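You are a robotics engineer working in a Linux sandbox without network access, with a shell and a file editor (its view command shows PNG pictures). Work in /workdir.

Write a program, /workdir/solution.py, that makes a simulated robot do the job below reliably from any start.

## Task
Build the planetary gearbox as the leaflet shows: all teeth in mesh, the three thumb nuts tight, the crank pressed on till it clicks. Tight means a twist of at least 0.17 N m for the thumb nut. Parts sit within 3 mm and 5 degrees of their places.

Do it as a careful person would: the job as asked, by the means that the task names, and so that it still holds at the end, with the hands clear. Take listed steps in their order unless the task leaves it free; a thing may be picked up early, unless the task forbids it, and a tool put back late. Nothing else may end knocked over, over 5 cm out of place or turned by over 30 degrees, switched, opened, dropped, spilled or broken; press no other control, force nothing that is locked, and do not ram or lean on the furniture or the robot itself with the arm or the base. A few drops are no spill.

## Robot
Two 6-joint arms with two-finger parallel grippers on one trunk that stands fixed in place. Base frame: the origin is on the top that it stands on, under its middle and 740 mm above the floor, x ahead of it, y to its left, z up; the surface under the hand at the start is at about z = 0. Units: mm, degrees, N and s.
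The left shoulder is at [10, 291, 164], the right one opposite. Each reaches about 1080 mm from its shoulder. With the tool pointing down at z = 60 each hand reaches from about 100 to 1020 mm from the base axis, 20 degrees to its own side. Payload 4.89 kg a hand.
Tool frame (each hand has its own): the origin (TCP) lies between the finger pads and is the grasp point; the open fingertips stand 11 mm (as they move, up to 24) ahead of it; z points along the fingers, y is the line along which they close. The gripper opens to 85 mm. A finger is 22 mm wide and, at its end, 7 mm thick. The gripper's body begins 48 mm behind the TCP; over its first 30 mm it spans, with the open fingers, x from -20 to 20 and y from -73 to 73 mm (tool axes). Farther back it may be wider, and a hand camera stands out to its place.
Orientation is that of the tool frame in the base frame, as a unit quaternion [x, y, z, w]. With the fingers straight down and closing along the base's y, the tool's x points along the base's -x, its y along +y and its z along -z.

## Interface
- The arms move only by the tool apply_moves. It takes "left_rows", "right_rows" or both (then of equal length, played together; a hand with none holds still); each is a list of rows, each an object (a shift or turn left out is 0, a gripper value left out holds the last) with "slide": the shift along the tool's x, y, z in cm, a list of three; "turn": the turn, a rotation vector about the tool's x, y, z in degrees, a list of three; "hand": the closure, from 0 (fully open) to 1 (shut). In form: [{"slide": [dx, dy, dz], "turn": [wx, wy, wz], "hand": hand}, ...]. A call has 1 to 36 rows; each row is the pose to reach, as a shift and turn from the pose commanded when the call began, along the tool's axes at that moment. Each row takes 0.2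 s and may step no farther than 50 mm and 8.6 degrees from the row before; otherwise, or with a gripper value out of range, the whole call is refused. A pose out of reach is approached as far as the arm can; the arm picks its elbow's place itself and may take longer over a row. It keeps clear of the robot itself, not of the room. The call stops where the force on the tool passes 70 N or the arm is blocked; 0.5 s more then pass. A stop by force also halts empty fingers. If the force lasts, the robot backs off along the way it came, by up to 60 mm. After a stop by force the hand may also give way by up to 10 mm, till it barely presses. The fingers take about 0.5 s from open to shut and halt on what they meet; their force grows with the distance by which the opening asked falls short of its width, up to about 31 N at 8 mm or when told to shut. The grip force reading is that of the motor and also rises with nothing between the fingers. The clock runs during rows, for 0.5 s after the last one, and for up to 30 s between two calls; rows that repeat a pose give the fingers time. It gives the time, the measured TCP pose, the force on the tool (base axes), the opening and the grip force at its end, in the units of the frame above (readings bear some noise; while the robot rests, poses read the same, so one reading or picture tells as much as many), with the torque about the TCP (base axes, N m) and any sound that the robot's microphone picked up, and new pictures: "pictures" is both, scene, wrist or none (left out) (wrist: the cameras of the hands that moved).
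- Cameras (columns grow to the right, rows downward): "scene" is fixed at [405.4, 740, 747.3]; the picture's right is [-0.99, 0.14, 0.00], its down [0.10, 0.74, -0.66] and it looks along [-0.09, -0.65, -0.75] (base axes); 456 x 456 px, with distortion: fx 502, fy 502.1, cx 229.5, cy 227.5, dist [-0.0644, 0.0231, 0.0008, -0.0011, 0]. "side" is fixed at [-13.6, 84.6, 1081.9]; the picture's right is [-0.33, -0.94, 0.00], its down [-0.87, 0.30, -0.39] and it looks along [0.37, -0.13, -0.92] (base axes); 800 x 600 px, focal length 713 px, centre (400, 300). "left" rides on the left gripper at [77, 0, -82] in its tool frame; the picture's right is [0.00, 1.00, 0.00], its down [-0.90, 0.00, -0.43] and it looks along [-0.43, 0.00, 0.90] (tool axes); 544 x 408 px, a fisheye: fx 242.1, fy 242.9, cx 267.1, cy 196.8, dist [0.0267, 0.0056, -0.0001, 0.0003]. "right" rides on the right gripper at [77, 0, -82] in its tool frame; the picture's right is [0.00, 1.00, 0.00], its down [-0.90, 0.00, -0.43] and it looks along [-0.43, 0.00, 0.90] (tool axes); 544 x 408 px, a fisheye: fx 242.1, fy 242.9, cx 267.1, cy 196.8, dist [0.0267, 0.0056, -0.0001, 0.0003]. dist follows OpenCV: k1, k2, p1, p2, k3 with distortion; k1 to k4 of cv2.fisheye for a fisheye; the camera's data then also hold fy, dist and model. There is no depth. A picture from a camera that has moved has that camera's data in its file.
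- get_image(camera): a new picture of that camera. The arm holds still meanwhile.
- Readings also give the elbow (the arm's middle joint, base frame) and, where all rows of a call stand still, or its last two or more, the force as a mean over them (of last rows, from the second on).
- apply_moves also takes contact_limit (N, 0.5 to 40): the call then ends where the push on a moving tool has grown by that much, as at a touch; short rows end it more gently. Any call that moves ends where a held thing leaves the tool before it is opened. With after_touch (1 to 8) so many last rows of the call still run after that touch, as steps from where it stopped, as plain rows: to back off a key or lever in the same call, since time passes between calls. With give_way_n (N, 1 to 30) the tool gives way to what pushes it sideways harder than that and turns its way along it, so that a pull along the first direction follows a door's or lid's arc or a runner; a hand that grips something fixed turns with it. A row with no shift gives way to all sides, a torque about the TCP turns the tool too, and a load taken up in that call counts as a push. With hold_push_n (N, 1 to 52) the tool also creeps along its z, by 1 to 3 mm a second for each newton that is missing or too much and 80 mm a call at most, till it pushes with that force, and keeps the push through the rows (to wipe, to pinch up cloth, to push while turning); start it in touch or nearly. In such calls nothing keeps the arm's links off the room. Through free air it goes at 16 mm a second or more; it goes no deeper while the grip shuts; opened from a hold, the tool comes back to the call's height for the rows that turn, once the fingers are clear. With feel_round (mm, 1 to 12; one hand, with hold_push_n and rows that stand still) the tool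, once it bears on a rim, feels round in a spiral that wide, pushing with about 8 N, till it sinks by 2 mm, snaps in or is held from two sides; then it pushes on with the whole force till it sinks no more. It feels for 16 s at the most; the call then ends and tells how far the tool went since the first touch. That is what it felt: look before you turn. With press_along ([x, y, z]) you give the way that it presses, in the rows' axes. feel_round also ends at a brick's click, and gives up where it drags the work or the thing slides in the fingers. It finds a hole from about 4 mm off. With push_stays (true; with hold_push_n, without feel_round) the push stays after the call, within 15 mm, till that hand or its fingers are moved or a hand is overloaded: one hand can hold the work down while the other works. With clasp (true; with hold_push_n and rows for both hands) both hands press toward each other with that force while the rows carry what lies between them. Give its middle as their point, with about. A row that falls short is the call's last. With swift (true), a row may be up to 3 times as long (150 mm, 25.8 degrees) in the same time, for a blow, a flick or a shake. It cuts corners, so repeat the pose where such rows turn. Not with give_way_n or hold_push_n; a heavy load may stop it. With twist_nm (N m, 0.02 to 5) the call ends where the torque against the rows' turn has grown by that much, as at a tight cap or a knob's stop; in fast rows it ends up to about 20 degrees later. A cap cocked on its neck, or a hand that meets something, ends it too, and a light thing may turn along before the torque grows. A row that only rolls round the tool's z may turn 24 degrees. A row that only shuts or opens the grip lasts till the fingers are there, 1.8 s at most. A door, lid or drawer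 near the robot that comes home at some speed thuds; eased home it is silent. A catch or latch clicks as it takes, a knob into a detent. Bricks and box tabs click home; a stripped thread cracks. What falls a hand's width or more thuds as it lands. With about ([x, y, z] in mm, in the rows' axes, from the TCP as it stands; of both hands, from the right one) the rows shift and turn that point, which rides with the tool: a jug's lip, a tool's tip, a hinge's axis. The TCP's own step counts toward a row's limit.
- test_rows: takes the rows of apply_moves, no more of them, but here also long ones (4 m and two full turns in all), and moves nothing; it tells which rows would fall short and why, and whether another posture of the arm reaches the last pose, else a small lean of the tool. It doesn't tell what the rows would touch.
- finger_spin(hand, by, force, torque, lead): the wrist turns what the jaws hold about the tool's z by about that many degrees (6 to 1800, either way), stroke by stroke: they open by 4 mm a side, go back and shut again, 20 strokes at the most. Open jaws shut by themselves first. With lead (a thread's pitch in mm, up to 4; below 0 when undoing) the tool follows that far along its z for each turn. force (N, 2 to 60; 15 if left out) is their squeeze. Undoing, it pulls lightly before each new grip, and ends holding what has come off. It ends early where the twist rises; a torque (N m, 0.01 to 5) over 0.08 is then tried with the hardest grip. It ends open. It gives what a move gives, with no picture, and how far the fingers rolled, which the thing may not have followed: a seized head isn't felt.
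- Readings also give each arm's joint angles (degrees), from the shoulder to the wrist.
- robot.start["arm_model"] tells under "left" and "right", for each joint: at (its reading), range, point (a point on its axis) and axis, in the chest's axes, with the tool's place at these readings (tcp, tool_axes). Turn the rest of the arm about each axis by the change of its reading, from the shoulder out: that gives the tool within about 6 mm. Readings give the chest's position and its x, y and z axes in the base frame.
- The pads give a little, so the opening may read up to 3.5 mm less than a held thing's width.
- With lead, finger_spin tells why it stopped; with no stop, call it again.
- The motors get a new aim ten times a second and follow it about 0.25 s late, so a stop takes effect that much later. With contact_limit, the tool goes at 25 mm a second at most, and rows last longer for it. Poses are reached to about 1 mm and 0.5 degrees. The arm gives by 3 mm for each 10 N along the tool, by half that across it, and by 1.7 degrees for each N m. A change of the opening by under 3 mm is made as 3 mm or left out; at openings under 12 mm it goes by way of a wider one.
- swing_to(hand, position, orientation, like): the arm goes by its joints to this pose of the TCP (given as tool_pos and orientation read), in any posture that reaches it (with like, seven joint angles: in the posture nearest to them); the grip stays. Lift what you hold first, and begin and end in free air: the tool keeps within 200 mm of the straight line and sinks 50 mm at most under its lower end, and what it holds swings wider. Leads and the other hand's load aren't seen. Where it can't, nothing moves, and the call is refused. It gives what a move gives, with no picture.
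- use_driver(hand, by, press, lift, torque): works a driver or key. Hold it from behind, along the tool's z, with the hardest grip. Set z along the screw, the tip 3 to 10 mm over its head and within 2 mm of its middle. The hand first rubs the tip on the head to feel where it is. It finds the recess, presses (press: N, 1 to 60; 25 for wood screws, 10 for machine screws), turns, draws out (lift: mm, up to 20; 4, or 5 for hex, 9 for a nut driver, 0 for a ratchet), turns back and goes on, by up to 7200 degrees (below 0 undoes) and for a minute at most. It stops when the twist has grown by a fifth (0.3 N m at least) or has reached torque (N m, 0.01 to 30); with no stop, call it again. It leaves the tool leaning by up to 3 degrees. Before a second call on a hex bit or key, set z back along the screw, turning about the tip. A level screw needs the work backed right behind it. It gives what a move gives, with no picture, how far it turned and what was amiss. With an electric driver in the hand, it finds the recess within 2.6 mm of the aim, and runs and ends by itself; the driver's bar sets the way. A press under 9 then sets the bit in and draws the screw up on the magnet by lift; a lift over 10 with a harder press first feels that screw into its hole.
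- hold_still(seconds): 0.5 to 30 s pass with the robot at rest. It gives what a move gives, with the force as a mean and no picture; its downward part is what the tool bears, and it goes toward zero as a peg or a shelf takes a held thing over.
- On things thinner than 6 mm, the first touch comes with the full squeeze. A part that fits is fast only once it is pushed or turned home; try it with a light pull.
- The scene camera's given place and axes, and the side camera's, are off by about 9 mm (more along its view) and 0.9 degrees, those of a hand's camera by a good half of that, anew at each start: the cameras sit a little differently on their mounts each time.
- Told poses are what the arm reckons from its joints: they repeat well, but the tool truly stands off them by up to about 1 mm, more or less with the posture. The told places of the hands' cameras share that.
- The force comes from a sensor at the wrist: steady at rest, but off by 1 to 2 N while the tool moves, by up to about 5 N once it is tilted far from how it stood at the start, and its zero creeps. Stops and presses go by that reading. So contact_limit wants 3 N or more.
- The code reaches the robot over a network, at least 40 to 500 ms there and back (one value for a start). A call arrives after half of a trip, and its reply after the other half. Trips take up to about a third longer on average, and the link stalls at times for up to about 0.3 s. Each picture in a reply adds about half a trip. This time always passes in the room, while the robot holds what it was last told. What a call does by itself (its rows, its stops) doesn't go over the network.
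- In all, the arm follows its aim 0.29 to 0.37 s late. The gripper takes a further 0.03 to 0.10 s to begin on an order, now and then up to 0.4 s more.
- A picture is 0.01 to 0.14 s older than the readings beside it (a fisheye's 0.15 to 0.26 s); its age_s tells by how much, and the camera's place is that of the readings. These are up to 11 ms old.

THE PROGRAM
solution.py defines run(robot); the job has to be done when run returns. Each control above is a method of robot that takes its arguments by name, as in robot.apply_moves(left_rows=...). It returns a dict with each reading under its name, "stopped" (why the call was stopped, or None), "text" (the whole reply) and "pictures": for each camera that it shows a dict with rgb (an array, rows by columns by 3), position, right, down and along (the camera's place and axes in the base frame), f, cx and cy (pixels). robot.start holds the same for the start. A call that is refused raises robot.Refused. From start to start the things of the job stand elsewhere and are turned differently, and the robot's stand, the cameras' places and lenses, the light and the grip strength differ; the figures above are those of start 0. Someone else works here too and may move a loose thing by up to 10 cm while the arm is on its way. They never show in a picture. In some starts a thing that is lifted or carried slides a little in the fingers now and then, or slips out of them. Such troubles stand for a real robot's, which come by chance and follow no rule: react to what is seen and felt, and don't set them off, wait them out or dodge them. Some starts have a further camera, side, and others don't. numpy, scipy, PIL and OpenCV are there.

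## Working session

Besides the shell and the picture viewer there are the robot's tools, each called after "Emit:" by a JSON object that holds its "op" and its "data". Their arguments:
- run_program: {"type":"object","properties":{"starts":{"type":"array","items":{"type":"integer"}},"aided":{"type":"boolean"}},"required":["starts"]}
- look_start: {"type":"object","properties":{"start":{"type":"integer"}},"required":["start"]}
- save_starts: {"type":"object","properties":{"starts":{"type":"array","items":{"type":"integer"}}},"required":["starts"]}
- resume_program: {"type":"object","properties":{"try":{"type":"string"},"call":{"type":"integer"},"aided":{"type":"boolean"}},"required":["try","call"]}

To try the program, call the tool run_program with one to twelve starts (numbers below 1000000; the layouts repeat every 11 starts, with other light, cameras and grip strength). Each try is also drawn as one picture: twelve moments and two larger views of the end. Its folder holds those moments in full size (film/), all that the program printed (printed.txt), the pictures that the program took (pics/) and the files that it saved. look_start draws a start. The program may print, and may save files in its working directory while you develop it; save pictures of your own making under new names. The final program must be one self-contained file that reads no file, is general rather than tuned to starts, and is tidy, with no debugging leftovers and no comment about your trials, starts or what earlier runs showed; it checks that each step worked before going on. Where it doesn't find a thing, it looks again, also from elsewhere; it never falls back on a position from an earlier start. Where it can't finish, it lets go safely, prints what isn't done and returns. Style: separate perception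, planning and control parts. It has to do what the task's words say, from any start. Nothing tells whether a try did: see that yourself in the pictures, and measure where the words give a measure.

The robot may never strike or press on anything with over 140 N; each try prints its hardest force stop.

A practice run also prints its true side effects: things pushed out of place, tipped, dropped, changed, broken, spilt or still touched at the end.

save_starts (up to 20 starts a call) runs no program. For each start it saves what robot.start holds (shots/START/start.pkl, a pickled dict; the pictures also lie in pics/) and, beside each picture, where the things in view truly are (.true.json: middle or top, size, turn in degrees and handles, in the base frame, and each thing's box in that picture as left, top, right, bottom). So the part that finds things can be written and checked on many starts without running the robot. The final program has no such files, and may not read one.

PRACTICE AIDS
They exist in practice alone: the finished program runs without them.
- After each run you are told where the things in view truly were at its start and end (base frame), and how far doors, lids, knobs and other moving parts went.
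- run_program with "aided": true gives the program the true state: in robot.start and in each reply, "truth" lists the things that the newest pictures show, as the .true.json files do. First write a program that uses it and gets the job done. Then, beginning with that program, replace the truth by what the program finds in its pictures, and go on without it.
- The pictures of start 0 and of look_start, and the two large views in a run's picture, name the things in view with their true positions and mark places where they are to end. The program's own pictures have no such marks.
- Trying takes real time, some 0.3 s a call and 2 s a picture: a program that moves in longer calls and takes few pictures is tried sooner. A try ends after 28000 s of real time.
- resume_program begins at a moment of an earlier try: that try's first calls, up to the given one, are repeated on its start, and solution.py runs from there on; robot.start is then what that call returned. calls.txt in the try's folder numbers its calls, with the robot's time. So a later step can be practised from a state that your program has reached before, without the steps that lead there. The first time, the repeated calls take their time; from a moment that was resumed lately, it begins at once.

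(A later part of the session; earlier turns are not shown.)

View /workdir/runs/030_start195/film.png

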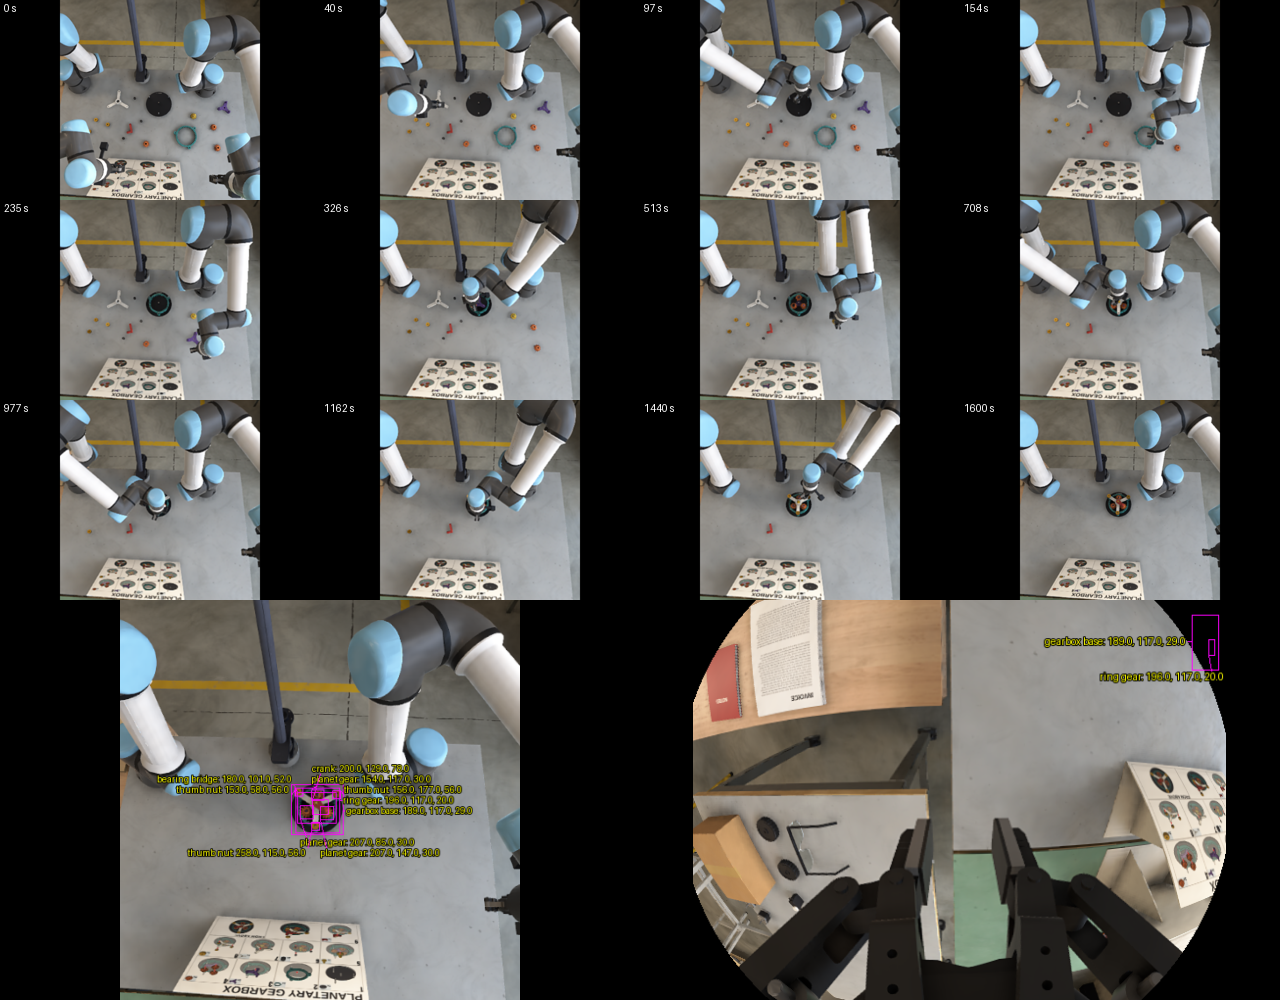

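View /workdir/runs/030_start200/film.png

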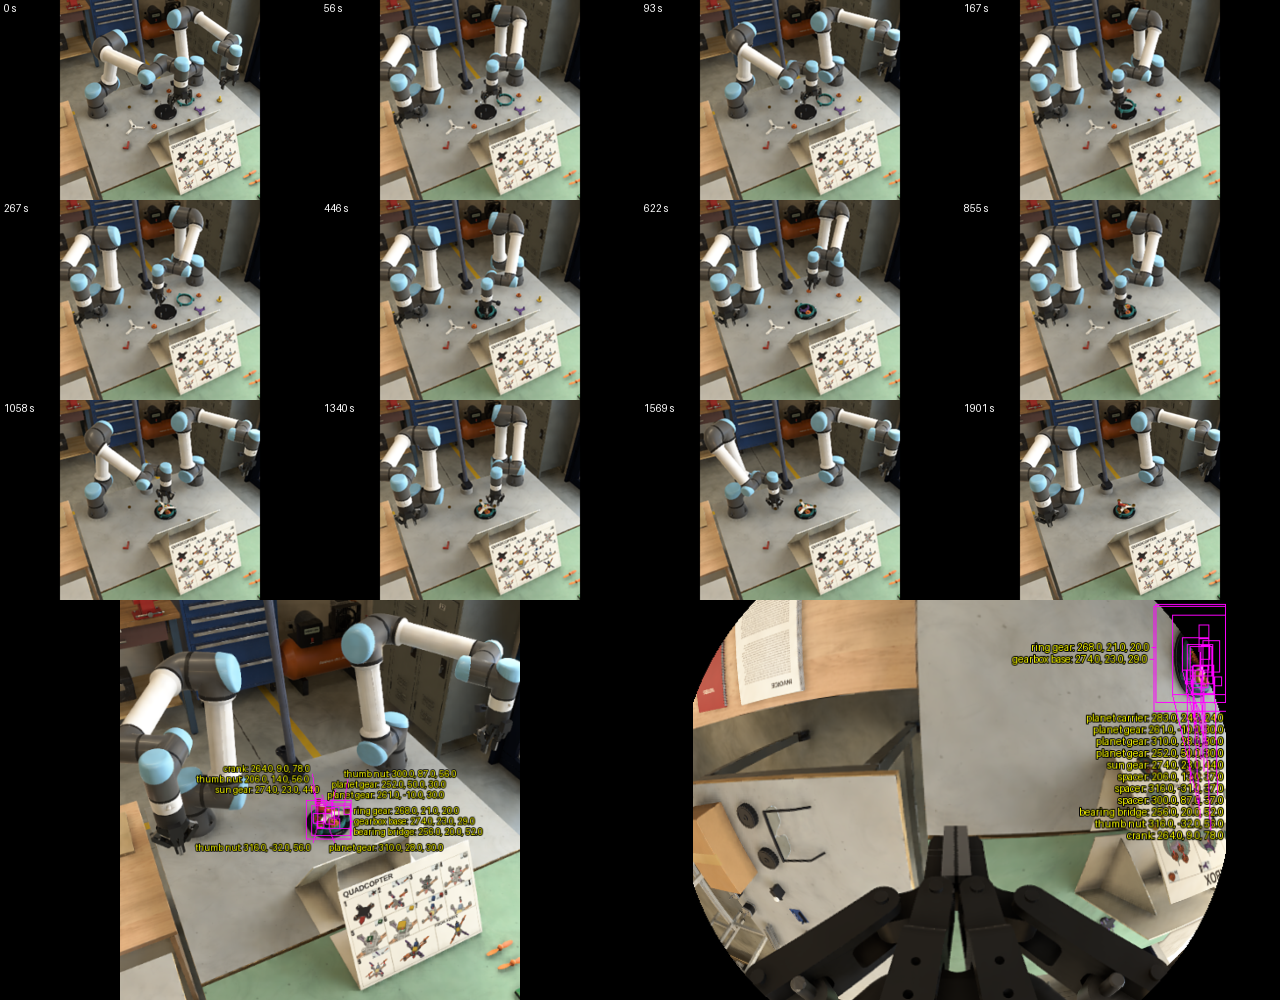

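```bash
cd /workdir && ls runs/030_start195 runs/030_start195/film && ls runs/030_start195/pics | wc -l && ls runs/030_start195/pics | tail -8 && head -5 runs/030_start195/calls.txt && for s in 192 193 194 195 196 197 198 199 200 201 202; do echo $s $(grep -c finger_spin runs/030_start$s/calls.txt) $(grep -c "torque asked" runs/030_start$s/calls.txt) $(grep -c -i -E "click|snap" runs/030_start$s/calls.txt); done; grep finger_spin runs/030_start195/calls.txt | cut -c1-400
```

```text
runs/030_start195:
calls.txt
film
film.png
pics
printed.txt
solution.py

runs/030_start195/film:
00_0s.png
01_40s.png
02_97s.png
03_154s.png
04_235s.png
05_326s.png
06_513s.png
07_708s.png
08_977s.png
09_1162s.png
10_1440s.png
11_1600s.png
298
592_right.json
592_right.png
599_right.json
599_right.png
604_left.json
604_left.png
611_left.json
611_left.png
1 0.2 s get_image
2 0.6 s get_image
3 3.0 s apply_moves
4 4.7 s apply_moves
5 7.0 s apply_moves
192 9 0 0
193 9 0 0
194 12 0 0
195 9 0 0
196 9 0 0
197 9 0 0
198 9 0 0
199 9 0 0
200 9 0 0
201 9 0 0
202 9 0 0
351 770.8 s finger_spin
359 847.2 s finger_spin
368 926.5 s finger_spin
394 1008.8 s finger_spin
404 1094.5 s finger_spin
411 1161.8 s finger_spin
464 1288.1 s finger_spin
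472 1368.2 s finger_spin
479 1435.7 s finger_spin
```

```bash
cd /workdir && cat > dev/off/crop195.py <<'E'
import json, glob, os, cv2, numpy as np
d='runs/030_start195/pics'
tiles=[]
for j in sorted(glob.glob(d+'/*.json')):
    n=int(os.path.basename(j).split('_')[0])
    if not (330<=n<=385 or n>=535): continue
    c=json.load(open(j))
    if 'position' not in c:
        print(j, list(c)); break
    p=np.array([153,58,37.])-np.array(c['position'])
    v=np.array([p@np.array(c[k]) for k in ('right','down','along')])
    a=np.arctan2(np.hypot(*v[:2]),v[2]); k=c['dist']
    r=a*(1+k[0]*a*a+k[1]*a**4)
    px=np.array([c['cx'],c['cy']])+c['f']*r*v[:2]/np.hypot(*v[:2])
    if np.linalg.norm(p)>260 or not(40<px[0]<500 and 40<px[1]<300): continue
    im=cv2.imread(j[:-5]+'.png')
    t=cv2.resize(cv2.getRectSubPix(im,(110,110),tuple(map(float,px))),(300,300),interpolation=cv2.INTER_CUBIC)
    t=(255*(t/255.)**0.6).astype(np.uint8)
    cv2.putText(t,os.path.basename(j)[:-5],(4,16),0,0.55,(0,255,255),1)
    tiles.append(t)
print(len(tiles))
tiles=tiles[:8]+tiles[-4:] if len(tiles)>12 else tiles
while len(tiles)%4: tiles.append(np.zeros((300,300,3),np.uint8))
cv2.imwrite('dev/check195.png',np.vstack([np.hstack(tiles[i:i+4]) for i in range(0,len(tiles),4)]))
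E
python dev/off/crop195.py; cmp solution.py runs/030_start195/solution.py && echo same
```

```text
10
same
```

View /workdir/dev/check195.png

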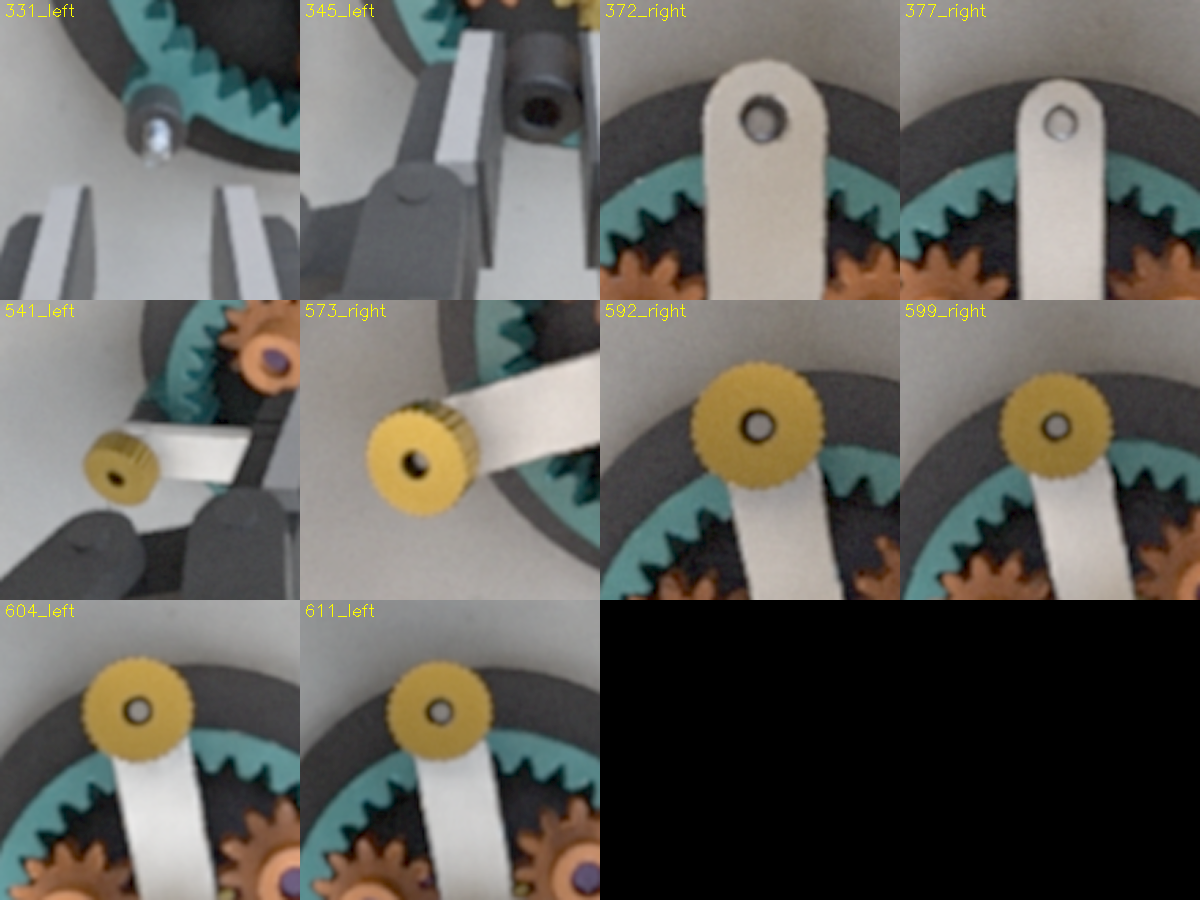

